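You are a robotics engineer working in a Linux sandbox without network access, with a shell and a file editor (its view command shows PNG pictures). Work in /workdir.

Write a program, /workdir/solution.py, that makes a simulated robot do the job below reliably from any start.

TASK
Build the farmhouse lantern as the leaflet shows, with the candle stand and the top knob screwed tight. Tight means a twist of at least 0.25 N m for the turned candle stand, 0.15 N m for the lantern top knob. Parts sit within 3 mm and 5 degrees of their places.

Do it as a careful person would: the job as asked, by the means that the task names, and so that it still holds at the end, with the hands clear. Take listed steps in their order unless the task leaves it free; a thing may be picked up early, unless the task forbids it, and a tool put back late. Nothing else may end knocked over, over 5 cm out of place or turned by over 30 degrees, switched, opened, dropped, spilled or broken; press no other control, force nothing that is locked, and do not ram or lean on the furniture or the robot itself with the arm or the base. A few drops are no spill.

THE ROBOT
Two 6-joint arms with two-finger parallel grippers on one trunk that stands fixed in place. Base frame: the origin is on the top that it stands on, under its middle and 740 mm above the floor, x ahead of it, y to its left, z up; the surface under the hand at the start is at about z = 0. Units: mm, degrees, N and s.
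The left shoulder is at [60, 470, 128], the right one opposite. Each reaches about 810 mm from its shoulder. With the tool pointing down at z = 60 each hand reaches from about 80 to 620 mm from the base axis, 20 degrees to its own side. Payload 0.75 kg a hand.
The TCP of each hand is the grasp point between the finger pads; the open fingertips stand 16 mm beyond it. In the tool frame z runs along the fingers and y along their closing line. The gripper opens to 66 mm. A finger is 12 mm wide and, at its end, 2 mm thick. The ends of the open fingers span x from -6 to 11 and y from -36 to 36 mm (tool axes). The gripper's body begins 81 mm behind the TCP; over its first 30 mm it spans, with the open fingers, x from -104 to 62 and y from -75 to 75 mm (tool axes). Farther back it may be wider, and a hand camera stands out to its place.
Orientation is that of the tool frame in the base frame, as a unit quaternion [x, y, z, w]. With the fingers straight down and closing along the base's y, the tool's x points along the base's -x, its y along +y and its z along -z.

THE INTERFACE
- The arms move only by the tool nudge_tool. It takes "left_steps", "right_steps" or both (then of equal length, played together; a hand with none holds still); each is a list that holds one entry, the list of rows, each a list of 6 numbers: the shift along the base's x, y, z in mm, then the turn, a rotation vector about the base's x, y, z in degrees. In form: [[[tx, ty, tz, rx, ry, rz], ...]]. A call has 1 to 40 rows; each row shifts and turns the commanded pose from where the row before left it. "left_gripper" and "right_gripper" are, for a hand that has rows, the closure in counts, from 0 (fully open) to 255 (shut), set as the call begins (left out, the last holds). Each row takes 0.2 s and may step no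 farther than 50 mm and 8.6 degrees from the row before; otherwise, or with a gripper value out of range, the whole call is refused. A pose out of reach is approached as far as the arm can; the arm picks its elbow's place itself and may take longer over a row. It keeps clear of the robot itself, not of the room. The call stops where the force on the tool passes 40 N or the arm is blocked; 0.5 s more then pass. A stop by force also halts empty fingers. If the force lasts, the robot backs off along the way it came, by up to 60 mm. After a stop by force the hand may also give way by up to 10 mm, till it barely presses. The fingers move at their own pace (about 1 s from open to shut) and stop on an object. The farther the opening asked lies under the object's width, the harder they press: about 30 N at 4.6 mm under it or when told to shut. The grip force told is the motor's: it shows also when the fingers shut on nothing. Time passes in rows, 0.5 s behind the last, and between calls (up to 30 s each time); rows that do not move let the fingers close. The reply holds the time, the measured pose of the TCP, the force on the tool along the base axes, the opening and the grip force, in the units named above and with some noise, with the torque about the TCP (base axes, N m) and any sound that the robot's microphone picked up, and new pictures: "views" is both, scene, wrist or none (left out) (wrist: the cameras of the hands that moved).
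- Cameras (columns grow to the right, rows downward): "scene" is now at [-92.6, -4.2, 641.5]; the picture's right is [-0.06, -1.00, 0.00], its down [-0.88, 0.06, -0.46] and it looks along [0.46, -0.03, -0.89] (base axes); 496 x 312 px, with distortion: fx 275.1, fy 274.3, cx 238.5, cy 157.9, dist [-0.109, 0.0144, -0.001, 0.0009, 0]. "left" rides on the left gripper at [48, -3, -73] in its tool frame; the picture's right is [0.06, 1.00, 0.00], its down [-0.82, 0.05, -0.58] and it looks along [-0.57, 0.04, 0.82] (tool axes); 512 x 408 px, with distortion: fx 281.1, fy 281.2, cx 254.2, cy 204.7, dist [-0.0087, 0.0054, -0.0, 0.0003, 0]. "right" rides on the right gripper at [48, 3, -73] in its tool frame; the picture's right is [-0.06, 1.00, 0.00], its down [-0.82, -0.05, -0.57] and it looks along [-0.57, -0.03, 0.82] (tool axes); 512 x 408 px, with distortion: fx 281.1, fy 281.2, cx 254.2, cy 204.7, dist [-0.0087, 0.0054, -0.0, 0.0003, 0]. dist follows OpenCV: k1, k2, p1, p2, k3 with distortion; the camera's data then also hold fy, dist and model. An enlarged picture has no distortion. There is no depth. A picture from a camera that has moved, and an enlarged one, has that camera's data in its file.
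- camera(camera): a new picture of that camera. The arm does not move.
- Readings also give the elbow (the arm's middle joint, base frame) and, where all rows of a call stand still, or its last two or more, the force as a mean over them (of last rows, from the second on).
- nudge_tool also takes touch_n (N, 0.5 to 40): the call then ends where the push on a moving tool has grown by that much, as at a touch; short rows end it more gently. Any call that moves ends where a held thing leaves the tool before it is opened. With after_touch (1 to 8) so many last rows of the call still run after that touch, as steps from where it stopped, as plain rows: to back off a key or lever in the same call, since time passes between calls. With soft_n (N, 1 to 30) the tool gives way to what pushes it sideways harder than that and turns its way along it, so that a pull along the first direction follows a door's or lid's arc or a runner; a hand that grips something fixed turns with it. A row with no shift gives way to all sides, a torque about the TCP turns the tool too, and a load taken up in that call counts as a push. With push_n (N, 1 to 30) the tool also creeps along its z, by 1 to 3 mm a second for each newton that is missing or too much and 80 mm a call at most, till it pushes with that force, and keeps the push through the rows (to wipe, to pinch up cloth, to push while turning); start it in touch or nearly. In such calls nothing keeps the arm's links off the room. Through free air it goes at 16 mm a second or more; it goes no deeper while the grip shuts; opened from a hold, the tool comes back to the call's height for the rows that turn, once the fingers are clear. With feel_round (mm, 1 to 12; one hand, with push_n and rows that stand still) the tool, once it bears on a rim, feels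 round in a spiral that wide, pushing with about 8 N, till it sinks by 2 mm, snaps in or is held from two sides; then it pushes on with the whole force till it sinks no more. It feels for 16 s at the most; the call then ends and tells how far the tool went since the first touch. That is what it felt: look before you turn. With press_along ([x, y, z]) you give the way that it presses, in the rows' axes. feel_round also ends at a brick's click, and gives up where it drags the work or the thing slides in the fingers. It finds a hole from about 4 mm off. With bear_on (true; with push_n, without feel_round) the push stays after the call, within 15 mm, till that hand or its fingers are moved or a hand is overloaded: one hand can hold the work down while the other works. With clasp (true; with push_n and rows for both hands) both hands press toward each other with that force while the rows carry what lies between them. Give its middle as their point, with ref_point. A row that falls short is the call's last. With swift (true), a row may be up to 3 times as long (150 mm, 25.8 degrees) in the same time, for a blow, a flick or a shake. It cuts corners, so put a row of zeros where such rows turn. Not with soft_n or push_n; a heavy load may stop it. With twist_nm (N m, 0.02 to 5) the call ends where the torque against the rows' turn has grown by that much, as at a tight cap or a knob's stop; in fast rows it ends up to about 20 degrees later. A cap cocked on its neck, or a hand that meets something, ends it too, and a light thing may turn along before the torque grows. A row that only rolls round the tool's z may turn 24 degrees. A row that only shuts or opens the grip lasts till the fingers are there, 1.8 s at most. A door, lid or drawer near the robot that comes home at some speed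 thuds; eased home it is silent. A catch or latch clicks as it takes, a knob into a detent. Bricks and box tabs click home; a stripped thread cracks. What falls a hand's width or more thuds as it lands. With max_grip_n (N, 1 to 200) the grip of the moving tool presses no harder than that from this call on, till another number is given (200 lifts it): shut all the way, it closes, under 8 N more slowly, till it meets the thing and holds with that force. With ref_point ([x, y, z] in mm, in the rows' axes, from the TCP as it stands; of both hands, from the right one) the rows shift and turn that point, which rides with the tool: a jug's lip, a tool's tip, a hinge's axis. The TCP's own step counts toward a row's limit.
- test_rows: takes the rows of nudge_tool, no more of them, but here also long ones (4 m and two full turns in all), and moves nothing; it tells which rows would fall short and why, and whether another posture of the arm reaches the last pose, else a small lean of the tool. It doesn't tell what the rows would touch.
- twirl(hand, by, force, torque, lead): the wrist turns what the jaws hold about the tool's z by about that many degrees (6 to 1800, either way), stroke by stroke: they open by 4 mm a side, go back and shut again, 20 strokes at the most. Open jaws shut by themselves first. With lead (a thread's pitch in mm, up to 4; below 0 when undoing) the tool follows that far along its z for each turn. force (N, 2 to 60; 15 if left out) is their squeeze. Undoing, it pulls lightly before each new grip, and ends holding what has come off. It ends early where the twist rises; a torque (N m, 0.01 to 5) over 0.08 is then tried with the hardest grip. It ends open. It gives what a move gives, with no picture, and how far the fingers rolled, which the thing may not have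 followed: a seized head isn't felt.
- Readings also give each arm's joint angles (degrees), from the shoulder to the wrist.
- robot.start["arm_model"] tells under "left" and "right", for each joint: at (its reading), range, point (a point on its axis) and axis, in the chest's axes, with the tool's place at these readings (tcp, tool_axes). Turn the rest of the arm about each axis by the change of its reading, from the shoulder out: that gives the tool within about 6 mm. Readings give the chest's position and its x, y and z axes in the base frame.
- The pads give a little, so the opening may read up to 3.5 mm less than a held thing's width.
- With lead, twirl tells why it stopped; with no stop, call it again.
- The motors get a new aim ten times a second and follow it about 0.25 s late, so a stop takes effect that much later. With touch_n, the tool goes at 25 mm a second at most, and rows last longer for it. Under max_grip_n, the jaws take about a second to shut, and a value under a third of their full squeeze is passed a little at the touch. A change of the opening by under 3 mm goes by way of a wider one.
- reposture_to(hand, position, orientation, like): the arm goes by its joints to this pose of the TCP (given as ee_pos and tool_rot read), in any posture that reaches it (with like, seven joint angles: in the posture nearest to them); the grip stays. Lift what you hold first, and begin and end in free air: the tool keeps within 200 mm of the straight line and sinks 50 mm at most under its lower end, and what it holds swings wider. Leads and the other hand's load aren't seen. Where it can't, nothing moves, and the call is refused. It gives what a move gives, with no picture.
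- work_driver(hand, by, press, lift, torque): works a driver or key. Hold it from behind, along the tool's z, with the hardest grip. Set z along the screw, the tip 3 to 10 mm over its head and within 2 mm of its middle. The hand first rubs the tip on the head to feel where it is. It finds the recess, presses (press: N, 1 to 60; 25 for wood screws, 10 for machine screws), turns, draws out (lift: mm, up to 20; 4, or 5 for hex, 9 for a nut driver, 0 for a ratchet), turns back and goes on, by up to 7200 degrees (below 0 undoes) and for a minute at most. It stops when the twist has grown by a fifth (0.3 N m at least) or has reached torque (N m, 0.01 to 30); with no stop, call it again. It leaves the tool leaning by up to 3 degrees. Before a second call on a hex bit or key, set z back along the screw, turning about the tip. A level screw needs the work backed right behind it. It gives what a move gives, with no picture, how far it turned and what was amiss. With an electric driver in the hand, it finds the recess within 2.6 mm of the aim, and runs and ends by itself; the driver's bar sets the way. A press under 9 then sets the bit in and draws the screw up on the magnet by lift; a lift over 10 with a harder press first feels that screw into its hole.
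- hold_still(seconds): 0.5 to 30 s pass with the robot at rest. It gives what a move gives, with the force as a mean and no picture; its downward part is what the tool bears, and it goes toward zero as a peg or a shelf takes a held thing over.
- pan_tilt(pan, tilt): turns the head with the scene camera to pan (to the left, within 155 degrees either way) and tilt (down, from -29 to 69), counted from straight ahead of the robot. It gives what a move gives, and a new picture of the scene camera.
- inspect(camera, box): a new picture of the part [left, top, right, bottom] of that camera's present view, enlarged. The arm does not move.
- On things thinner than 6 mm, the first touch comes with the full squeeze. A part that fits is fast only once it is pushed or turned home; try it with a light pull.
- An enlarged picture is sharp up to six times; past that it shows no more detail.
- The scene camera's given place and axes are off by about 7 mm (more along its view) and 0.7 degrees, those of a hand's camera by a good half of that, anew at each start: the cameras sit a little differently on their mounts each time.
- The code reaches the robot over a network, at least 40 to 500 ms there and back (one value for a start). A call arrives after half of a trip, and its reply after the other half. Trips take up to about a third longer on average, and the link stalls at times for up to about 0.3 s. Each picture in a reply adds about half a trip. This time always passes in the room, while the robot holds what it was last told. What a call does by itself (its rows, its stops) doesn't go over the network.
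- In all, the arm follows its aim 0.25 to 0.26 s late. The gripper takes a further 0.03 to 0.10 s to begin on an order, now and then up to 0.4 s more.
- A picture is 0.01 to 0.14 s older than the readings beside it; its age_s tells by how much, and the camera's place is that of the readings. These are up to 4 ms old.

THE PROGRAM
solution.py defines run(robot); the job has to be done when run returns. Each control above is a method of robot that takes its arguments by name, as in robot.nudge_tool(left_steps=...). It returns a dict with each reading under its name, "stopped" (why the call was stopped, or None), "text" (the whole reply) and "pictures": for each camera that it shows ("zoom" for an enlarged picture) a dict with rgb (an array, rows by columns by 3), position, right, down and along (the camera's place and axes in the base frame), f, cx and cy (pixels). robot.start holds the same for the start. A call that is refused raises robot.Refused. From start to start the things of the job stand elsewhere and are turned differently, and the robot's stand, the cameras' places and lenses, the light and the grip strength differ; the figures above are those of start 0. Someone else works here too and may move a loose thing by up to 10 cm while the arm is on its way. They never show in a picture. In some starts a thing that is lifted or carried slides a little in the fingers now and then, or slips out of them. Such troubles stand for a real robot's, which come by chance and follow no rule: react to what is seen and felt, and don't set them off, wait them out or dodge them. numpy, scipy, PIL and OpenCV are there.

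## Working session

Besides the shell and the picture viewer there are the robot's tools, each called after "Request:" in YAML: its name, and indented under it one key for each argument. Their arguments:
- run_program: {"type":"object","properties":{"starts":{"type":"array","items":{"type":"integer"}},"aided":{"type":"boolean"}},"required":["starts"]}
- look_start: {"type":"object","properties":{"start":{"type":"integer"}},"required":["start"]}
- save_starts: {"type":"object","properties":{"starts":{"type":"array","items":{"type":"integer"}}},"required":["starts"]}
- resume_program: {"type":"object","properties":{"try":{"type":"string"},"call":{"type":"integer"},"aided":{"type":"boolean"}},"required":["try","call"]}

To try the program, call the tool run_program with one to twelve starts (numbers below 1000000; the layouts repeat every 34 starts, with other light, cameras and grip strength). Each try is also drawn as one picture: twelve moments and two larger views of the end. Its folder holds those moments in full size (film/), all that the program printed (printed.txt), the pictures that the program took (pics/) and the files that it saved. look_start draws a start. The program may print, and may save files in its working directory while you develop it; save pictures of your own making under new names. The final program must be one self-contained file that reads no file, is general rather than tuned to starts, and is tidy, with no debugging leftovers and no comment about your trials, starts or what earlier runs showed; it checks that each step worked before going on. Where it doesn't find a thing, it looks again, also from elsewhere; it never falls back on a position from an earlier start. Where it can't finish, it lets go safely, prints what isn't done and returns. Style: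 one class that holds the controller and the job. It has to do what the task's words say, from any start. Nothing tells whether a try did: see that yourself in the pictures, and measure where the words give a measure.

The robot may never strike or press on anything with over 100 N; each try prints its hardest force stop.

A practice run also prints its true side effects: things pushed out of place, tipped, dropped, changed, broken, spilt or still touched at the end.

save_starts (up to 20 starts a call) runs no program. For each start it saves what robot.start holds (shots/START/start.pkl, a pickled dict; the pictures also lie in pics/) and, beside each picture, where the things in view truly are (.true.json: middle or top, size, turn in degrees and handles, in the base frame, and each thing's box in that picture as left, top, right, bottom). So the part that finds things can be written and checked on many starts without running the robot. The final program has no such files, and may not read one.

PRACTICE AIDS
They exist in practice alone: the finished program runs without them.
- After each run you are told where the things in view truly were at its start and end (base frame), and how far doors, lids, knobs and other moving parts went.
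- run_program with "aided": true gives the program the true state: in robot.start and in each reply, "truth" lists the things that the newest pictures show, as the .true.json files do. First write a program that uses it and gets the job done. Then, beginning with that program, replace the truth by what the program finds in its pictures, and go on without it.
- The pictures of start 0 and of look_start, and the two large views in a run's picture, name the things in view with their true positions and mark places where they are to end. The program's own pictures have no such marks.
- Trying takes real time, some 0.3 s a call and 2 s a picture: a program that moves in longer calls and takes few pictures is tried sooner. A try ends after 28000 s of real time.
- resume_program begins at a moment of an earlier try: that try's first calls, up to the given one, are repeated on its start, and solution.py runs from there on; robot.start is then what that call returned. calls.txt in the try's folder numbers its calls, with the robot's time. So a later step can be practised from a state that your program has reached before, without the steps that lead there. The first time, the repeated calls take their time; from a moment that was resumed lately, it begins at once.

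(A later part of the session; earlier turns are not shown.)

```bash
cd /workdir && cat src/a_geom.py src/b_parts.py
```

```text
"""Builds the farmhouse lantern with two arms, guided by edge models of its parts."""
import collections
import functools
import itertools

import cv2
import numpy as np
from scipy.optimize import least_squares
from scipy.sparse.csgraph import dijkstra
from scipy.spatial import ConvexHull
from scipy.spatial.transform import Rotation

UP = np.array([0.0, 0.0, 1.0])
SIGHT = 30  # gaps wider than this are not told apart


# ---------------------------------------------------------------- rigid motions (mm, degrees)

def unit(v):
    v = np.asarray(v, float)
    return v / np.maximum(np.linalg.norm(v, axis=-1, keepdims=True), 1e-12)


def turn(vector):
    return cv2.Rodrigues(np.radians(np.asarray(vector, float)))[0]


def turn_of(rotation):
    return Rotation.from_matrix(rotation).as_rotvec(degrees=True)


def spin(axis, angle):
    """The rotation about one of the three axes; a stack of them for a stack of angles."""
    cos, sin = np.cos(np.radians(angle)), np.sin(np.radians(angle))
    i, j = (axis + 1) % 3, (axis + 2) % 3
    rotation = np.zeros(np.shape(angle) + (3, 3))
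    rotation[..., axis, axis] = 1
    rotation[..., i, i] = rotation[..., j, j] = cos
    rotation[..., j, i], rotation[..., i, j] = sin, -sin
    return rotation


rot_x, rot_y, rot_z = (functools.partial(spin, axis) for axis in range(3))
inverse = np.linalg.inv


def frame(origin=(0, 0, 0), rotation=np.eye(3)):
    pose = np.zeros(np.broadcast_shapes(np.shape(origin)[:-1], rotation.shape[:-2]) + (4, 4))
    pose[..., :3, :3], pose[..., :3, 3], pose[..., 3, 3] = rotation, origin, 1
    return pose


def apply(pose, points):
    origin = pose[:3, 3] if pose.ndim == 2 else pose[..., None, :3, 3]
    return np.asarray(points, float) @ np.swapaxes(pose[..., :3, :3], -1, -2) + origin


def shifted(pose, shift):
    return frame(pose[..., :3, 3] + shift, pose[..., :3, :3])


def stepped(pose, step):
    """The pose after a shift and a turn about its own origin, both in the outer axes."""
    return frame(pose[..., :3, 3] + step[:3], turn(step[3:]) @ pose[..., :3, :3])


def step_between(start, end):
    return np.r_[end[:3, 3] - start[:3, 3], turn_of(end[:3, :3] @ start[:3, :3].T)]


def heading_of(vector):
    return np.degrees(np.arctan2(vector[1], vector[0]))


def level(angle):
    return np.array([np.cos(np.radians(angle)), np.sin(np.radians(angle)), 0.0])


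def wrapped(angle, period=360.0):
    return (angle + period / 2) % period - period / 2


def upright(pose, heading):
    """The pose with its z axis as it is, turned about that till its x axis has the heading."""
    return pose @ frame(rotation=rot_z(heading - heading_of(pose[:3, 0])))


def lean_of(pose):
    return np.degrees(np.arccos(np.clip(pose[2, 2], -1, 1)))


# ---------------------------------------------------------------- shapes

class Lathe:
    """A body of revolution about z. The profile (r, z) runs anticlockwise round its section;
    a third entry marks a corner that shows as a ring."""

    def __init__(self, profile, clear=False, pitch=2.0, fewest=16):
        self.profile = np.array([p[:2] for p in profile], float)
        self.sharp = np.array([len(p) > 2 for p in profile])
        self.clear = clear
        self.radius, self.top = self.profile.max(axis=0)
        self.bottom = self.profile[:, 1].min()
        self.middle = UP * (self.top + self.bottom) / 2
        self.corners = np.vstack([polygon(r * np.cos(np.pi / 16), 16, z) for r, z in self.profile])
        along = np.roll(self.profile, -1, axis=0) - self.profile
        self.normals = unit(np.c_[along[:, 1], -along[:, 0]])
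        counts = np.where(self.profile[:, 0] > 0, np.clip(6.3 * self.profile[:, 0] / pitch, fewest, 72), 0).astype(int)
        self.ring = np.repeat(np.arange(len(counts)), counts)
        self.ring_angle = np.concatenate([(np.arange(n) + 0.5) * 2 * np.pi / max(n, 1) for n in counts])
        counts = np.maximum(np.linalg.norm(along, axis=1) / pitch, 1).astype(int)
        self.side = np.repeat(np.arange(len(counts)), counts)
        self.side_share = np.concatenate([(np.arange(n) + 0.5) / n for n in counts])[:, None]
        outline = np.round((self.profile - [0, self.bottom - SIGHT]) * 4).astype(np.int32)
        section = np.zeros(outline.max(axis=0)[::-1] + 4 * SIGHT, np.uint8)
        cv2.fillPoly(section, [outline], 1)
        self.field = (cv2.distanceTransform(1 - section, cv2.DIST_L2, 5) - cv2.distanceTransform(section, cv2.DIST_L2, 5)) / 4

    def cloud(self):
        return skin([self.corners], 10.0)

    def edges(self, eye):
        """Points and tangents of the rings and the outline as seen from the eye, and which of them count."""
        r, z = self.profile[self.ring].T
        cos, sin = np.cos(self.ring_angle), np.sin(self.ring_angle)
        radial = eye[0] * cos + eye[1] * sin - r
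        after, before = self.normals[self.ring], self.normals[self.ring - 1]
        faces_after = after[:, 0] * radial + after[:, 1] * (eye[2] - z) > 0
        faces_before = before[:, 0] * radial + before[:, 1] * (eye[2] - z) > 0
        shows = np.where(self.sharp[self.ring], faces_after | faces_before | self.clear,
                         (faces_after != faces_before) & (not self.clear))
        points, tangents, valid = [np.c_[r * cos, r * sin, z]], [np.c_[-sin, cos, 0 * z]], [shows]
        start, end = self.profile[self.side], np.roll(self.profile, -1, axis=0)[self.side]
        r, z = (start + self.side_share * (end - start)).T
        nr, nz = self.normals[self.side].T
        grazing = (nr * r + nz * (z - eye[2])) / ((nr + 1e-9) * max(np.hypot(eye[0], eye[1]), 1e-6))
        for sign in (1, -1):
            angle = np.arctan2(eye[1], eye[0]) + sign * np.arccos(np.clip(grazing, -1, 1))
            cos, sin = np.cos(angle), np.sin(angle)
            points.append(np.c_[r * cos, r * sin, z])
            tangents.append(np.c_[-nz * cos, -nz * sin, nr])
            valid.append((np.abs(grazing) < 0.97) & (nr > 0.1))
        return np.vstack(points), np.vstack(tangents), np.concatenate(valid)

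    def hides(self, points, eye):
        hidden = np.zeros(len(points), bool)
        if self.clear:
            return hidden
        rays = unit(eye - points)
        size = np.hypot(self.radius, (self.top - self.bottom) / 2)
        nearest = ((self.middle - points) * rays).sum(axis=1)
        near = np.flatnonzero(np.linalg.norm(points + rays * nearest[:, None] - self.middle, axis=1) < size)
        reach = np.maximum(nearest[near, None] + np.arange(-size, size, 1.0), 0)
        probes = points[near, None] + rays[near, None] * reach[..., None]
        hidden[near] = ((self.distance(probes) < -0.6) & (reach > 0.5)).any(axis=1)
        return hidden

    def distance(self, points):
        rows = np.clip((points[..., 2] - self.bottom + SIGHT) * 4 + 0.5, 0, self.field.shape[0] - 1).astype(int)
        columns = np.minimum(np.hypot(points[..., 0], points[..., 1]) * 4 + 0.5, self.field.shape[1] - 1).astype(int)
        return self.field[rows, columns]


class Solid:
    """Convex pieces, given by their corners, with the straight edges that show and any turned pieces."""

    def __init__(self, pieces, lines=(), turned=(), pitch=3.0, margin=-0.3):
        self.margin = margin
        self.pieces = list(pieces)
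        self.corners = np.vstack(self.pieces + [piece.corners for piece in turned])
        self.middle = np.vstack(self.pieces).mean(axis=0)
        self.hulls = [np.unique(ConvexHull(piece).equations.round(6), axis=0) for piece in pieces]
        self.turned = list(turned)
        self.lines = np.array(lines, float).reshape(-1, 2, 3)
        counts = np.maximum(np.linalg.norm(self.lines[:, 1] - self.lines[:, 0], axis=1) / pitch, 1).astype(int)
        self.line = np.repeat(np.arange(len(counts)), counts)
        self.share = np.array([(i + 0.5) / n for n in counts for i in range(n)]).reshape(-1, 1)

    def edges(self, eye):
        start, end = self.lines[self.line, 0], self.lines[self.line, 1]
        sets = [(start + self.share * (end - start), unit(end - start), np.ones(len(start), bool))]
        sets += [piece.edges(eye) for piece in self.turned]
        return tuple(np.concatenate(column) for column in zip(*sets))

    def cloud(self):
        return skin(self.pieces + [piece.corners for piece in self.turned], 10.0)

    def hides(self, points, eye):
        hidden = np.zeros(len(points), bool)
        for planes in self.hulls:
            if (planes[:, :3] @ eye + planes[:, 3]).max() < 5:
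                continue
            outside = points @ planes[:, :3].T + planes[:, 3] - self.margin
            rate = (eye - points) @ planes[:, :3].T
            crossing = -outside / np.where(np.abs(rate) < 1e-9, 1e-9, rate)
            enter = np.where(rate < 0, crossing, 0).max(axis=1)
            hidden |= np.maximum(enter, 0) < np.where(rate < 0, 1, crossing).min(axis=1)
        for piece in self.turned:
            hidden |= piece.hides(points, eye)
        return hidden

    def distance(self, points):
        gaps = [(points @ planes[:, :3].T + planes[:, 3]).max(axis=1) for planes in self.hulls]
        return np.min(gaps + [piece.distance(points) for piece in self.turned], axis=0)


def skin(pieces, pitch):
    """Points about a pitch apart all over the hulls of convex pieces."""
    points = [piece[ConvexHull(piece).vertices] for piece in pieces]
    for piece in pieces:
        for triangle in piece[ConvexHull(piece).simplices]:
            n = int(np.linalg.norm(triangle - np.roll(triangle, 1, axis=0), axis=1).max() / pitch) + 1
            points.append(np.array([(i, j, n - i - j) for i in range(n + 1) for j in range(n + 1 - i)]) / n @ triangle)
    corners, points = np.vstack(points[:len(pieces)]), np.vstack(points)
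    return np.vstack([thinned(corners, 2.0), thinned(points, pitch)])


def thinned(points, pitch):
    return points[np.unique(np.round(points / pitch), axis=0, return_index=True)[1]]


def box(xs, ys, zs):
    return np.array(list(itertools.product(xs, ys, zs)), float)


def polygon(apothem, sides, z, middle=(0, 0)):
    return np.array([level((i + 0.5) * 360 / sides) * apothem / np.cos(np.pi / sides) + [*middle, z]
                     for i in range(sides)])


def loop(corners):
    return list(zip(corners, np.roll(corners, -1, axis=0)))


def prism(apothem, sides, bottom, top):
    """The corners and the edges of an upright regular prism."""
    low, high = polygon(apothem, sides, bottom), polygon(apothem, sides, top)
    return np.vstack([low, high]), loop(low) + loop(high) + list(zip(low, high))


# ---------------------------------------------------------------- the parts and the hand

RING = "ring"
TRAY_BED = 4.0
FLOOR_FEET, FLOOR_TOP, STUD_TOP, MORTISE_RADIUS = 3.0, 29.0, 43.0, 74.0
BLOCK_TOP, ROD_TOP = 19.0, 68.0
RIB_HEIGHTS = [0, 24, 40, 56, 72, 90, 110, 130, 155, 181.8, 187.2]
RIB_MIDDLES = [0, 0, -0.9, -3.8, -7.9, -13.5, -21.0, -29.6, -41.7, -56, -56]


def rectangle(x, half_x, half_y, z):
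    return box([x - half_x, x + half_x], [-half_y, half_y], [z])[[0, 1, 3, 2]]


def bolt(foot, top):
    return Lathe([(0, foot), (4, foot, RING), (4, top - 1), (3, top, RING), (0, top)])


def floor_shape():
    corners, lines = prism(95, 8, FLOOR_FEET, FLOOR_TOP)
    for angle in (0, 90, 180, 270):
        lines += loop(rectangle(MORTISE_RADIUS, 6.7, 8.7, FLOOR_TOP - 1.1) @ rot_z(angle).T)
    return Solid([corners - (corners[:, 2:] > FLOOR_FEET) * UP], lines, [bolt(FLOOR_TOP, STUD_TOP)])


def block_shape():
    corners, lines = prism(29, 4, 0, BLOCK_TOP)
    return Solid([corners], lines, [bolt(BLOCK_TOP, ROD_TOP)], pitch=2.0)


def rib_shape():
    """A rib stands on its foot at the origin and bends toward -x."""
    body = [rectangle(0, 4.9, 6.6, 0), rectangle(0, 6.2, 8, 1.4)]
    body += [rectangle(x, 6.2, 8, z) for x, z in zip(RIB_MIDDLES[1:], RIB_HEIGHTS[1:])]
    tenon = [rectangle(RIB_MIDDLES[-1], half, half, z) for half, z in ((5.45, 187), (5.45, 194), (2.5, 200))]
    pieces, lines = [], loop(body[0]) + loop(body[-1]) + loop(tenon[-1])
    for sections in (body, tenon):
        for low, high in zip(sections, sections[1:]):
            pieces.append(np.vstack([low, high]))
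            lines += list(zip(low, high))
    return Solid(pieces, lines)


def tray_shape():
    """The rim of a tray whose long side runs along x."""
    rims = [box([s * 147, s * 155], [-135, 135], [0, 14]) for s in (1, -1)]
    rims += [box([-155, 155], [s * 127, s * 135], [0, 14]) for s in (1, -1)]
    lines = [([s * 153.6, -115, 14], [s * 153.6, 115, 14]) for s in (1, -1)]
    lines += [([-135, s * 134, 14], [135, s * 134, 14]) for s in (1, -1)]
    return Solid(rims, lines, pitch=6.0)


def leaflet_shape():
    """It stands on its lower edge, along y, and leans back toward +x."""
    face = np.array([[0, -210, 2], [0, 210, 2], [150, 210, 265], [150, -210, 265]], float)
    return Solid([np.vstack([face, box([0, 193], [-210, 210], [0])])], loop(face), pitch=6.0)


SHAPES = {
    "tray": tray_shape(),
    "leaflet": leaflet_shape(),
    "pole": Solid([np.vstack([polygon(56, 8, 0), polygon(56, 8, 20)]),
                   np.vstack([polygon(36, 8, 0), polygon(30, 8, 560, (-125, 0))])]),
    "plinth": Solid([np.vstack([polygon(112, 8, 0), polygon(112, 8, 25)]),
                     np.vstack([polygon(75, 8, 0), polygon(75, 8, 170)])]),
    "forearm": Solid([box([-25, 320], [-32, 32], [-25, 25])]),
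    "floor": floor_shape(),
    "block": block_shape(),
    "rib": rib_shape(),
    "dish": Lathe([(4.5, 0, RING), (43.5, 0), (45.15, 1.45, RING), (46, 16, RING), (43, 16, RING), (42, 3.5),
                   (4.5, 3.5, RING)], clear=True, fewest=48),
    "stand": Lathe([(0, 12), (4.3, 12), (4.3, 0, RING), (26, 0, RING), (26, 4.9), (21.4, 10), (13.6, 14.4), (11.3, 19),
                    (11.3, 25), (12.7, 30.2), (29, 40, RING), (29, 54, RING), (26.4, 54, RING), (26.4, 46.3, RING),
                    (18.2, 46.3, RING), (18.2, 40, RING), (0, 40)]),
    "votive": Lathe([(0, 0), (15.5, 0), (17, 1.1), (17, 42, RING), (14.5, 42, RING), (14.5, 39.6), (2, 39.6),
                     (3.8, 44.5), (2.4, 52), (0, 57)]),
    "chimney": Lathe([(22.1, 0, RING), (24.5, 0, RING), (24.5, 62, RING), (22.1, 62, RING)], clear=True),
    "roof": Lathe([(4.5, 0), (41.5, 0, RING), (41.5, 3, RING), (12, 3, RING), (12, 18, RING), (4.5, 18, RING)]),
    "ring": Lathe([(21 + 6.3 * np.cos(a), 7 + 6.3 * np.sin(a)) for a in np.radians(np.arange(-90, 270, 30))]),
    "bead": Lathe([(4.5, 0, RING), (6.9, 0.8), (10.2, 3), (11.95, 6.3), (12.5, 10), (11.95, 13.7), (10.2, 17),
                   (6.9, 19.2), (4.5, 20, RING)], pitch=1.5),
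    "knob": Lathe([(0, 10), (4.2, 10), (4.2, 0, RING), (13.6, 0, RING), (13.6, 3.9, RING), (11.6, 5), (8.6, 8), (9.7, 12),
                   (12.8, 16), (15.55, 20), (15.55, 28), (14.05, 32), (9.9, 36), (5.2, 38.8), (0, 40)], pitch=1.5),
}


@functools.lru_cache(maxsize=None)
def hand_shape(opening):
    """The hand in the tool frame: two fingers, their carriages, the rail, the motor, the camera and a bracket."""
    inner = opening / 2
    finger = np.vstack([box([-2, 9], [inner, inner + 2.7], [15.5]), box([-21, 22], [inner + 4, inner + 22], [-30]),
                        box([-31, 30], [inner + 7, inner + 30], [-58])])
    carriage = box([-31, 30], [inner + 7, inner + 30], [-81, -58])
    body = [box([-24, 24], [-64, 64], [-112, -81]), box([-36, 24], [-32, 32], [-215, -112]),
            box([24, 62], [-16, 16], [-102, -68]), box([-112, -24], [-25, 25], [-132, -80])]
    return Solid([piece * [1, side, 1] for piece in (finger, carriage) for side in (1, -1)] + body, margin=1.0)


def finger_edges(opening):
    """The edges of the fingers that their own camera sees."""
    lines = []
    for side in (1, -1):
        tip, heel, outer_tip, back, outer_back = (
            np.array([x, side * (opening / 2 + y), z]) for x, y, z in
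            ((-1.1, 0, 15.3), (8.45, 0, 15.3), (8.45, 2.7, 15.3), (-21.35, 5.65, -40.3), (18, 21.2, -30.3)))
        lines += [(tip, back), (tip, heel), (outer_tip, outer_back)]
    return Solid([box([-1, 1], [-1, 1], [-200, -199])], lines, pitch=1.5)
```

```bash
cd /workdir && cat src/c_vis.py src/d_arm.py
```

```text
# ---------------------------------------------------------------- seeing

class Node:
    """Something with a pose: a part, a hand or a camera. It rides on its parent."""

    def __init__(self, name, pose, shape=None, parent=None):
        self.name, self.local, self.shape, self.parent = name, pose, shape, parent

    pivot = np.zeros(3)  # the point about which a fit turns it, in its own frame
    axes = np.eye(3)  # the axes along and about which a fit moves it, in its parent's frame

    @property
    def pose(self):
        return self.local if self.parent is None else self.parent.pose @ self.local

    @pose.setter
    def pose(self, pose):
        self.local = pose if self.parent is None else inverse(self.parent.pose) @ pose

    @property
    def place(self):
        return self.pose[:3, 3]

    @property
    def size(self):
        return np.linalg.norm(self.shape.corners - self.shape.middle, axis=1).max()

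    def may_hide(self, middle, size, eye):
        """Whether the node comes near the lines of sight to a ball of that size."""
        own = apply(self.pose, self.shape.middle) - eye
        share = np.clip(own @ (middle - eye) / np.sum((middle - eye) ** 2), 0, 1)
        return np.linalg.norm(own - share * (middle - eye)) < self.size + size

    def nudge(self, step):
        step = np.r_[self.axes @ step[:3], self.axes @ step[3:]]
        self.local = stepped(self.local @ frame(self.pivot), step) @ frame(-self.pivot)

    def drift(self, before):
        """The nudge that has brought it here from an earlier pose on its parent."""
        step = step_between(before @ frame(self.pivot), self.local @ frame(self.pivot))
        return np.r_[step[:3] @ self.axes, step[3:] @ self.axes]

    def attach(self, parent):
        pose, self.parent, self.axes = self.pose, parent, np.eye(3)
        self.pose = pose

    def chain(self):
        return [self] + ([] if self.parent is None else self.parent.chain())


class View:
    """A picture without distortion, and the camera that took it."""

    def __init__(self, picture, camera):
        self.camera = camera
        self.f, self.middle = picture["f"], np.array([picture["cx"], picture["cy"]])
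        self.rgb = np.ascontiguousarray(picture["rgb"])
        self.size = np.array(self.rgb.shape[1::-1])
        self.image = cv2.GaussianBlur(np.sqrt(self.rgb.astype(np.float32) + 8) * 20, (0, 0), 0.8)
        self._strengths = None

    def project(self, points):
        local = apply(inverse(self.camera.pose), points)
        depth = np.maximum(local[..., 2], 1.0)
        return local[..., :2] / depth[..., None] * self.f + self.middle, depth

    def rays(self, pixels):
        pixels = np.atleast_2d(pixels)
        return np.c_[(pixels - self.middle) / self.f, np.ones(len(pixels))] @ self.camera.pose[:3, :3].T

    def on_plane(self, pixels, height):
        rays = self.rays(pixels)
        return self.camera.place + rays * ((height - self.camera.place[2]) / rays[:, 2:])

    def inside(self, pixels, margin=3):
        return np.all((pixels >= margin) & (pixels <= self.size - 1 - margin), axis=-1)

    def sample(self, pixels, image=None):
        pixels = pixels.astype(np.float32)
        return cv2.remap(self.image if image is None else image, pixels[..., 0], pixels[..., 1],
                         cv2.INTER_LINEAR, borderMode=cv2.BORDER_REPLICATE)

    def silhouette(self, body, margin=0):
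        """The pixels that the body's convex hull covers, widened by the margin."""
        mask = np.zeros(self.size[::-1], np.uint8)
        hull = cv2.convexHull(np.round(self.project(apply(body.pose, body.shape.corners))[0]).astype(np.int32))
        cv2.fillConvexPoly(mask, hull, 1)
        if margin:
            cv2.polylines(mask, [hull], True, int(margin > 0), 2 * abs(margin))
        return mask > 0

    def tint(self, body):
        """Log red / green, log green / blue and log brightness of the brighter pixels that the body covers."""
        colours = self.rgb[self.silhouette(body)].astype(float)
        if not len(colours):
            return np.zeros(3)
        logs = np.log(np.median(colours[np.argsort(colours.sum(axis=1))[int(0.6 * len(colours)):]], axis=0) + 1)
        return np.r_[-np.diff(logs), logs.mean()]

    def blank(self, body):
        """Takes the edges that a body accounts for out of further searches."""
        mask = self.silhouette(body, 2)
        for strength in self.strengths():
            strength[mask] = 0

    def strengths(self):
        """For each of twelve directions, how clearly an edge runs across it, from 0 to 1."""
        if self._strengths is None:
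            gx, gy = (cv2.Sobel(self.image, cv2.CV_32F, *d, scale=1 / 8) for d in ((1, 0), (0, 1)))
            xx, xy, yy = (cv2.GaussianBlur((a * b).sum(axis=2), (0, 0), 0.7) for a, b in ((gx, gx), (gx, gy), (gy, gy)))
            size = np.sqrt(xx + yy)
            ridge = size / (size + 1.0 + cv2.GaussianBlur(size, (0, 0), 5.0))
            self._strengths = []
            for angle in np.arange(12) * np.pi / 12:
                c, s = np.float32(np.cos(angle)), np.float32(np.sin(angle))
                share = (c * c * xx + 2 * c * s * xy + s * s * yy) / (xx + yy + 1e-6)
                self._strengths.append(ridge * (share ** 4 - 0.27))
        return self._strengths


class Outline:
    """The edges of a body that one view should show, and the edges found near them."""

    def __init__(self, view, body, others=()):
        self.view, self.body = view, body
        pose, eye = body.pose, view.camera.place
        own_eye = apply(inverse(pose), eye)
        points, tangents, valid = body.shape.edges(own_eye)
        pixels, depth = view.project(apply(pose, points))
        valid = valid & view.inside(pixels) & (depth > 15)
        valid &= np.linalg.norm(np.cross(tangents, unit(own_eye - points)), axis=1) > 0.25
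        index = np.flatnonzero(valid)
        index = index[~body.shape.hides(points[index], own_eye)]
        middle, size = apply(pose, body.shape.middle), body.size
        for other in others:
            if other is not body and len(index) and other.may_hide(middle, size, eye):
                into = inverse(other.pose)
                index = index[~other.shape.hides(apply(into @ pose, points[index]), apply(into, eye))]
        self.index, self.points = index, points[index]
        along = view.project(apply(pose, self.points + 0.1 * tangents[index]))[0] - pixels[index]
        self.normals = unit(along[:, ::-1] * [1, -1])
        self.pixels, self.scale = pixels[index], view.f / depth[index]
        self.found = self.quality = None

    def scores(self, low, high):
        """The mean edge strength under the outline for each whole-pixel shift from low to high."""
        strengths, size = self.view.strengths(), np.subtract(high, low) + 1
        total = np.zeros(size[::-1], np.float32)
        bins = np.round(np.arctan2(self.normals[:, 1], self.normals[:, 0]) * 12 / np.pi).astype(int) % 12
        width, height = self.view.size
        for (u, v), b in zip((np.round(self.pixels).astype(int) + low).tolist(), bins.tolist()):
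            u0, v0, u1, v1 = max(u, 0), max(v, 0), min(u + size[0], width), min(v + size[1], height)
            if u1 > u0 and v1 > v0:
                total[v0 - v:v1 - v, u0 - u:u1 - u] += strengths[b][v0:v1, u0:u1]
        return total / max(len(bins), 1)

    def snap(self, reach):
        """Takes the shift within reach (mm) that best lays the outline on the picture's edges."""
        span = int(np.clip(reach * np.median(self.scale), 2, 150))
        scores = self.scores((-span, -span), (span, span))
        grid = np.arange(-span, span + 1) / span
        scores *= 1 - 0.12 * (grid[None] ** 2 + grid[:, None] ** 2)
        shift = np.array(np.unravel_index(scores.argmax(), scores.shape)[::-1]) - span
        self.found = ((self.pixels + shift) * self.normals).sum(axis=1)[:, None]
        self.quality = np.ones_like(self.found)

    def search(self, reach):
        """Finds up to three edges across each point of the outline, within reach (mm)."""
        span = np.clip(reach * np.median(self.scale), 2.5, 40)
        across = np.arange(-span - 1, span + 1.01, 0.5)
        line = self.pixels[:, None] + across[:, None] * self.normals[:, None]
        sideways = self.normals[:, None, ::-1] * [1, -1]
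        colours = sum(self.view.sample(line + k * sideways) for k in (-2.4, -1.2, 0, 1.2, 2.4)) / 5
        slope = np.linalg.norm(colours[:, 2:] - colours[:, :-2], axis=2)
        left, middle, right = slope[:, :-2], slope[:, 1:-1], slope[:, 2:]
        peaks = np.where((middle > left) & (middle >= right) & self.view.inside(line[:, 2:-2], 1), middle, 0)
        offsets = across[2:-2] + 0.25 * (right - left) / np.maximum(2 * middle - left - right, 1e-6)
        best = np.argsort(-peaks, axis=1)[:, :3]
        peaks = np.take_along_axis(peaks, best, axis=1)
        self.found = (self.pixels * self.normals).sum(axis=1)[:, None] + np.take_along_axis(offsets, best, axis=1)
        self.quality = peaks ** 2 / (peaks ** 2 + 1.0) * np.sqrt(peaks / (peaks[:, :1] + 1e-6))

    def misses(self, width):
        """How far (mm) each point lies from its likeliest edge, and how much that edge counts."""
        pixels = self.view.project(apply(self.body.pose, self.points))[0]
        misses = (self.found - (pixels * self.normals).sum(axis=1)[:, None]) / self.scale[:, None]
        spread = np.maximum(width, 0.8 / self.scale)[:, None]
        weights = self.quality / (1 + (misses / spread) ** 2) ** 2
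        rows, best = np.arange(len(misses)), weights.argmax(axis=1)
        return misses[rows, best], weights[rows, best]

    def gradients(self):
        """The points in the room, and for each the way in which a move changes its miss."""
        points, camera = apply(self.body.pose, self.points), self.view.camera.pose
        local = apply(inverse(camera), points)
        inward = -(self.normals * local[:, :2]).sum(axis=1) / local[:, 2]
        return points, np.c_[self.normals, inward] @ camera[:3, :3].T

    @property
    def strength(self):
        return float(self.scores((-1, -1), (1, 1)).max()) if len(self.points) else 0.0

    @property
    def support(self):
        """The share of the outline that lies on edges of the picture."""
        if self.found is None or not len(self.points):
            return 0.0
        return float(np.mean(self.misses(0.5)[1] > 0.3))


def fit(pairs, free, others=(), reach=0.0, widths=(2.5, 1.2, 0.6, 0.35), first=None):
    """Moves the free nodes till the bodies' outlines lie on the edges in their views.

    pairs holds (view, body); free gives for each node how far its pose may be off, as six standard deviations
    along and about its axes; reach (mm) is how far to search at first, and first holds a step for the first
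    node to begin with. Returns the outlines."""
    nodes = list(free)
    start = {node: node.local for node in nodes}
    stiffness = np.concatenate([1 / np.square(np.asarray(free[node], float)) for node in nodes])
    outlines = []
    if first is not None:
        nodes[0].nudge(first)
    for width in ((None,) if reach else ()) + tuple(widths):
        outlines = [Outline(view, body, others) for view, body in pairs]
        usable = [outline for outline in outlines if len(outline.points) >= 6]
        for outline in usable:
            outline.snap(reach) if width is None else outline.search(2 * width)
        for _ in range(4):
            drift = np.concatenate([node.drift(start[node]) for node in nodes])
            matrix, vector = np.diag(stiffness), -stiffness * drift
            for outline in usable:
                misses, weights = outline.misses(1e3 if width is None else width)
                points, ways = outline.gradients()
                rows = np.zeros((len(points), 6 * len(nodes)))
                for i, node in enumerate(nodes):
                    sign = (node in outline.body.chain()) - (node in outline.view.camera.chain())
                    if sign:
                        axes = sign * (node.parent.pose[:3, :3] if node.parent else np.eye(3)) @ node.axes
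                        levers = np.radians(np.cross(points - apply(node.pose, node.pivot), ways))
                        rows[:, 6 * i:6 * i + 6] = np.c_[ways @ axes, levers @ axes]
                noise = 0.12 ** 2 + (0.4 / outline.scale) ** 2 + (3.0 if width is None else width / 3) ** 2
                weights = weights / noise * min(1.0, 60 / len(points))
                matrix += (rows.T * weights) @ rows
                vector += rows.T @ (weights * misses)
            for node, step in zip(nodes, np.linalg.solve(matrix, vector).reshape(-1, 6)):
                node.nudge(step)
    return outlines


def match(outlines):
    """How many points of the outlines lie closely on the edges found for them."""
    return sum(outline.misses(0.3)[1].sum() for outline in outlines if outline.found is not None)


def agreement(outlines):
    """The share of all the outlines' points that lie on edges."""
    return sum(o.support * len(o.points) for o in outlines) / max(sum(len(o.points) for o in outlines), 10)


def fit_anew(pairs, node, spread, others=(), reach=0.0, tries=10):
    """Fits one node from several first guesses, since like edges lie side by side, and keeps the best fit."""
    before, fits = node.local, []
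    guesses = np.random.default_rng(0).normal(size=(tries // 2, 6)) * np.minimum(spread, [2, 2, 2, 5, 5, 5])
    for first in np.vstack([np.zeros(6), guesses, -guesses]):
        node.local = before
        outlines = fit(pairs, {node: spread}, others, reach, (1.6, 0.8, 0.4), first)
        drift = node.drift(before)
        fits.append((match(outlines) * (1 - 0.01 * np.sum((drift / spread) ** 2)), drift))
    node.local = before
    return fit(pairs, {node: spread}, others, 0, (0.6, 0.35), max(fits, key=lambda item: item[0])[1])


def overhead(pictures, camera, f=640.0):
    """Joins pictures of the scene camera into one view that looks straight down from where it stands."""
    down = Node(camera.name, frame(camera.place, np.array([[0.0, -1, 0], [-1, 0, 0], [0, 0, -1]])))
    down.attach(camera)
    middle, size = np.array([1.2, 1.35]) * f, (int(2.4 * f), int(1.3 * f))
    total = np.zeros(size[::-1] + (4,), np.float32)
    for picture in pictures:
        rows, columns = (np.minimum(np.arange(n), np.arange(n)[::-1]) + 1.0 for n in picture["rgb"].shape[:2])
        weights = np.outer(rows, columns)[..., None]
        warp = lens(f, *middle) @ down.local[:3, :3].T @ inverse(lens(picture["f"], picture["cx"], picture["cy"]))
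        total += cv2.warpPerspective(np.dstack([picture["rgb"] * weights, weights]).astype(np.float32), warp, size)
    rgb = total[..., :3] / np.maximum(total[..., 3:], 1e-3)
    return View({"rgb": rgb.astype(np.uint8), "f": f, "cx": middle[0], "cy": middle[1]}, down)


def lens(f, cx, cy):
    return np.array([[f, 0, cx], [0, f, cy], [0, 0, 1]])


def spot(view, shape, rests, area, spacing, count=6):
    """The poses in the area (x from, to, y from, to) at which a shape's outline best matches the view.

    rests holds the poses that it may have at the origin. Returns up to count of them, well apart, best first."""
    middle = np.array([0, 0, shape.middle[2]])
    found = []
    for x, y, rest in itertools.product(np.arange(area[0] + spacing / 2, area[1] + spacing / 2, spacing),
                                        np.arange(area[2] + spacing / 2, area[3] + spacing / 2, spacing), rests):
        body = Node("guess", shifted(rest, [x, y, 0]), shape)
        anchor = apply(body.pose, middle)
        pixel = view.project(anchor)[0]
        if not view.inside(pixel, -20):
            continue
        outline = Outline(view, body)
        cell = view.project(anchor + box([-0.55 * spacing, 0.55 * spacing], [-0.55 * spacing, 0.55 * spacing], [0]))[0]
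        low, high = (np.clip(np.round(corner - pixel), -150, 150).astype(int) for corner in (cell.min(0), cell.max(0)))
        scores = outline.scores(low, high) * min(1.0, len(outline.points) / 30)
        shift = np.array(np.unravel_index(scores.argmax(), scores.shape)[::-1]) + low
        found.append((scores.max(), shifted(body.pose, view.on_plane(pixel + shift, anchor[2])[0] - anchor)))
    best = []
    for _, pose in sorted(found, key=lambda item: -item[0]):
        if all(np.linalg.norm(apply(pose, middle) - apply(other, middle)) > 12 for other in best):
            best.append(pose)
            if len(best) == count:
                break
    return best

# ---------------------------------------------------------------- the arms

def camera_pose(picture):
    left, _, right = np.linalg.svd(np.c_[picture["right"], picture["down"], picture["along"]])
    return frame(picture["position"], left @ right)


def tool(heading, tilt, roll=0.0):
    """The tool's axes when its fingers lean from straight down toward the heading."""
    return rot_z(heading) @ rot_y(180 - np.asarray(tilt)) @ rot_z(roll)


def backed(pose, distance):
    return pose @ frame([0, 0, -distance])


class Arm:
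    """The kinematics of one arm, with what has been learnt of its errors, and its latest readings."""

    UPPER, FOREARM, WRIST = np.array([60.0, 0, 300]), 300.0, 199.7
    LOW, HIGH = np.array([-168, -95, 20, -165, 12, -168]), np.array([168, 62, 168, 165, 121, 168])
    PLAY = np.array([0.1, 0.65, 0.36, 0.1, 0.12, 0.05])  # how far a joint's aim has to lead it against friction
    STIFFNESS = np.array([43, 265, 227, 10.4, 37, 10.4])  # of the joints, in N m per radian
    # the errors: six of the joints, then the hand's on the wrist, then the arm's place in the scene camera's world
    ERRORS = np.r_[np.zeros(8), 2.0, np.zeros(6)]
    ERROR_SPREAD = np.array([1, 1, 1.2, 2.5, 2, 2.5, 1, 1, 1, 0.3, 0.3, 0.01, 8, 8, 1])

    def __init__(self, name, start):
        side = 1 if name == "left" else -1
        self.name, self.side, self.shoulder = name, side, np.array([60.0, 470 * side, 128])
        self.errors, self.bias = self.ERRORS.copy(), np.zeros(6)
        self.hand, self.forearm = Node(name, np.eye(4)), Node("forearm", np.eye(4), SHAPES["forearm"])
        self.load = self.source = None  # what the hand holds, and the pose in which it took that up
        self.read(start)
        self.aim = self.joints
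        self.lens = start["pictures"][name]
        self.camera = Node(name, inverse(self.links(self.joints)[2]) @ camera_pose(self.lens), parent=self.hand)
        self.home = self.reading_for(frame([230, 520 * side, 330], tool(0, 10)))

    def read(self, reply):
        joints = np.delete(reply[f"{self.name}_joint angles"], 2) * [-self.side, 1, 1, -self.side, 1, -self.side]
        places = self.links(joints + np.vstack([np.zeros(6), np.eye(6) * 0.01]))[2][:, :3, 3]
        slopes = (places[1:] - places[0]) / 0.01
        self.joints = joints + slopes @ np.linalg.solve(slopes.T @ slopes + np.eye(3) * 2,
                                                        reply[f"{self.name}_ee_pos"] - places[0])
        self.opening, self.squeeze = reply[f"{self.name}_grip_width"], reply[f"{self.name}_gripper_force"]
        self.force, self.torque = (np.array(reply[f"{self.name}_{key}"]) for key in ("contact_force", "torque"))
        self.hand.pose, self.hand.shape = self.pose_at(self.joints), hand_shape(round(self.opening))
        waist, shoulder, elbow = (self.joints + self.errors[:6])[:3]
        self.forearm.pose = frame(self.links(self.joints + self.errors[:6])[0] + self.errors[12:],
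                                  rot_z(waist) @ rot_y(shoulder + elbow - 90))

    def links(self, joints):
        """The elbow, the wrist and the tool's pose as the robot reckons them."""
        waist, shoulder, elbow, twist, bend, roll = np.moveaxis(joints, -1, 0)
        upper = rot_z(waist) @ rot_y(shoulder)
        fore = upper @ rot_y(elbow - 90)
        axes = fore @ rot_x(twist) @ rot_y(bend) @ rot_x(roll) @ rot_y(90)
        middle = self.shoulder + upper @ self.UPPER
        wrist = middle + self.FOREARM * fore[..., 0]
        return middle, wrist, frame(wrist + self.WRIST * axes[..., 2], axes)

    def reading_for(self, pose):
        """The joint angles for a pose as the robot reckons it; NaN where it is out of reach."""
        x, y, z = np.moveaxis(pose[..., :3, 3] - self.WRIST * pose[..., :3, 2] - self.shoulder, -1, 0)
        upper, radial = np.linalg.norm(self.UPPER), np.hypot(x, y)
        span = np.hypot(radial, z)
        span = np.where((span < upper + self.FOREARM - 8) & (radial > 100), span, np.nan)
        crook = np.arctan2(self.UPPER[0], self.UPPER[2])
        shoulder = np.arctan2(radial, z) - crook - np.arccos((upper ** 2 + span ** 2 - self.FOREARM ** 2) / (2 * upper * span))
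        elbow = np.pi + crook - np.arccos((upper ** 2 + self.FOREARM ** 2 - span ** 2) / (2 * upper * self.FOREARM))
        waist, shoulder, elbow = np.degrees([np.arctan2(y, x), shoulder, elbow])
        rest = rot_y(90 - shoulder - elbow) @ rot_z(-waist) @ pose[..., :3, :3] @ rot_y(-90)
        twist, bend, roll = np.degrees([np.arctan2(rest[..., 1, 0], -rest[..., 2, 0]),
                                        np.arccos(np.clip(rest[..., 0, 0], -1, 1)),
                                        np.arctan2(rest[..., 0, 1], rest[..., 0, 2])])
        return np.stack([waist, shoulder, elbow, twist, bend, roll], axis=-1)

    def pose_at(self, joints):
        """Where the hand truly is at these readings."""
        pose = self.links(joints + self.errors[:6])[2] @ stepped(np.eye(4), self.errors[6:12])
        return stepped(shifted(pose, self.errors[12:]), self.bias)

    def joints_for(self, pose):
        """The readings at which the hand truly has the pose."""
        pose = shifted(stepped(pose, -self.bias), -self.errors[12:]) @ inverse(stepped(np.eye(4), self.errors[6:12]))
        return self.reading_for(pose) - self.errors[:6]

    def strain(self, joints):
        """How awkward postures are: 0 at ease, infinite where the arm cannot take them."""
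        _, _, elbow, twist, bend, roll = np.moveaxis(joints, -1, 0)
        excess = np.maximum([(70 - elbow) / 17, (35 - bend) / 12, (bend - 100) / 12, (np.abs(twist) - 45) / 60,
                             (np.abs(roll) - 90) / 50], 0)
        within = ((joints > self.LOW) & (joints < self.HIGH)).all(axis=-1)
        return np.where(within, (excess ** 2).sum(axis=0), np.inf)

    def bearing(self, path, weight):
        """The aims at which the hand presses down with that force at each posture of a path."""
        heights = self.links(path[:, None] + np.vstack([np.zeros(6), np.eye(6) * 0.01]))[2][..., 2, 3]
        levers = np.degrees((heights[:, 1:] - heights[:, :1]) / 0.01) / 1000
        return path - np.degrees(weight * levers / self.STIFFNESS)

    def rows(self, path):
        """The rows that lead the joints along a path, ahead of their friction, and then leave them at rest."""
        lead, last, aims = np.zeros(6), self.aim, [self.aim]
        for joints in path:
            lead = np.clip(lead + 4 * (joints - last), -self.PLAY, self.PLAY)
            aims.append(joints + lead * (len(aims) > 1))
            last = joints
        poses = self.links(np.array(aims + [aims[-1], aims[-1], last]))[2]
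        return np.array([step_between(start, end) for start, end in zip(poses, poses[1:])])

    def paced(self, corners, speed):
        """Postures, one for each row, along straight lines between corners; the arm starts and stops softly."""
        fine = np.vstack([np.linspace(a, b, 12, endpoint=False) for a, b in zip(corners, corners[1:])] + [corners[-1]])
        poses = self.links(fine)[2]
        steps = np.array([step_between(a, b) for a, b in zip(poses, poses[1:])])
        lengths = np.max([np.linalg.norm(steps[:, :3], axis=1) / 32, np.linalg.norm(steps[:, 3:], axis=1) / 5.8,
                          np.abs(np.diff(fine, axis=0)).max(axis=1) / 8], axis=0)
        along = np.r_[0, np.cumsum(lengths + 1e-9)] / speed
        count = int(along[-1] + 2.5)
        pace = np.minimum(np.minimum(np.arange(count) + 0.5, np.arange(count)[::-1] + 0.3) / 2, 1)
        marks = np.cumsum(pace) / pace.sum() * along[-1]
        return np.stack([np.interp(marks, along, column) for column in fine.T], axis=1)

    def line(self, start, end):
        """Postures on the straight way between two poses of the hand."""
        step = step_between(start, end)
        count = int(max(np.linalg.norm(step[:3]) / 15, np.linalg.norm(step[3:]) / 5)) + 2
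        return self.joints_for(np.array([stepped(start, step * share) for share in np.linspace(0, 1, count)]))

    def body_points(self, joints, opening, carrying):
        """Points all over the hand, its load and the links at each posture, and the room that each needs."""
        hand = hand_shape(round(opening)).cloud
        spare = [np.clip((8 - hand[:, 2]) * 0.06, 0, 5)]
        if carrying and self.load:
            hand = np.vstack([hand, apply(self.load.local, self.load.shape.cloud)])
            spare.append(np.zeros(len(self.load.shape.cloud)))
        elbow, wrist, _ = self.links(joints)
        shares = np.linspace(0, 1, 11)[:, None]
        links = [elbow[:, None] + shares * (end - elbow)[:, None] for end in (wrist, (elbow + self.shoulder) / 2)]
        return np.hstack([apply(self.pose_at(joints), hand)] + links), np.concatenate(spare + [np.full(22, 30.0)])
```

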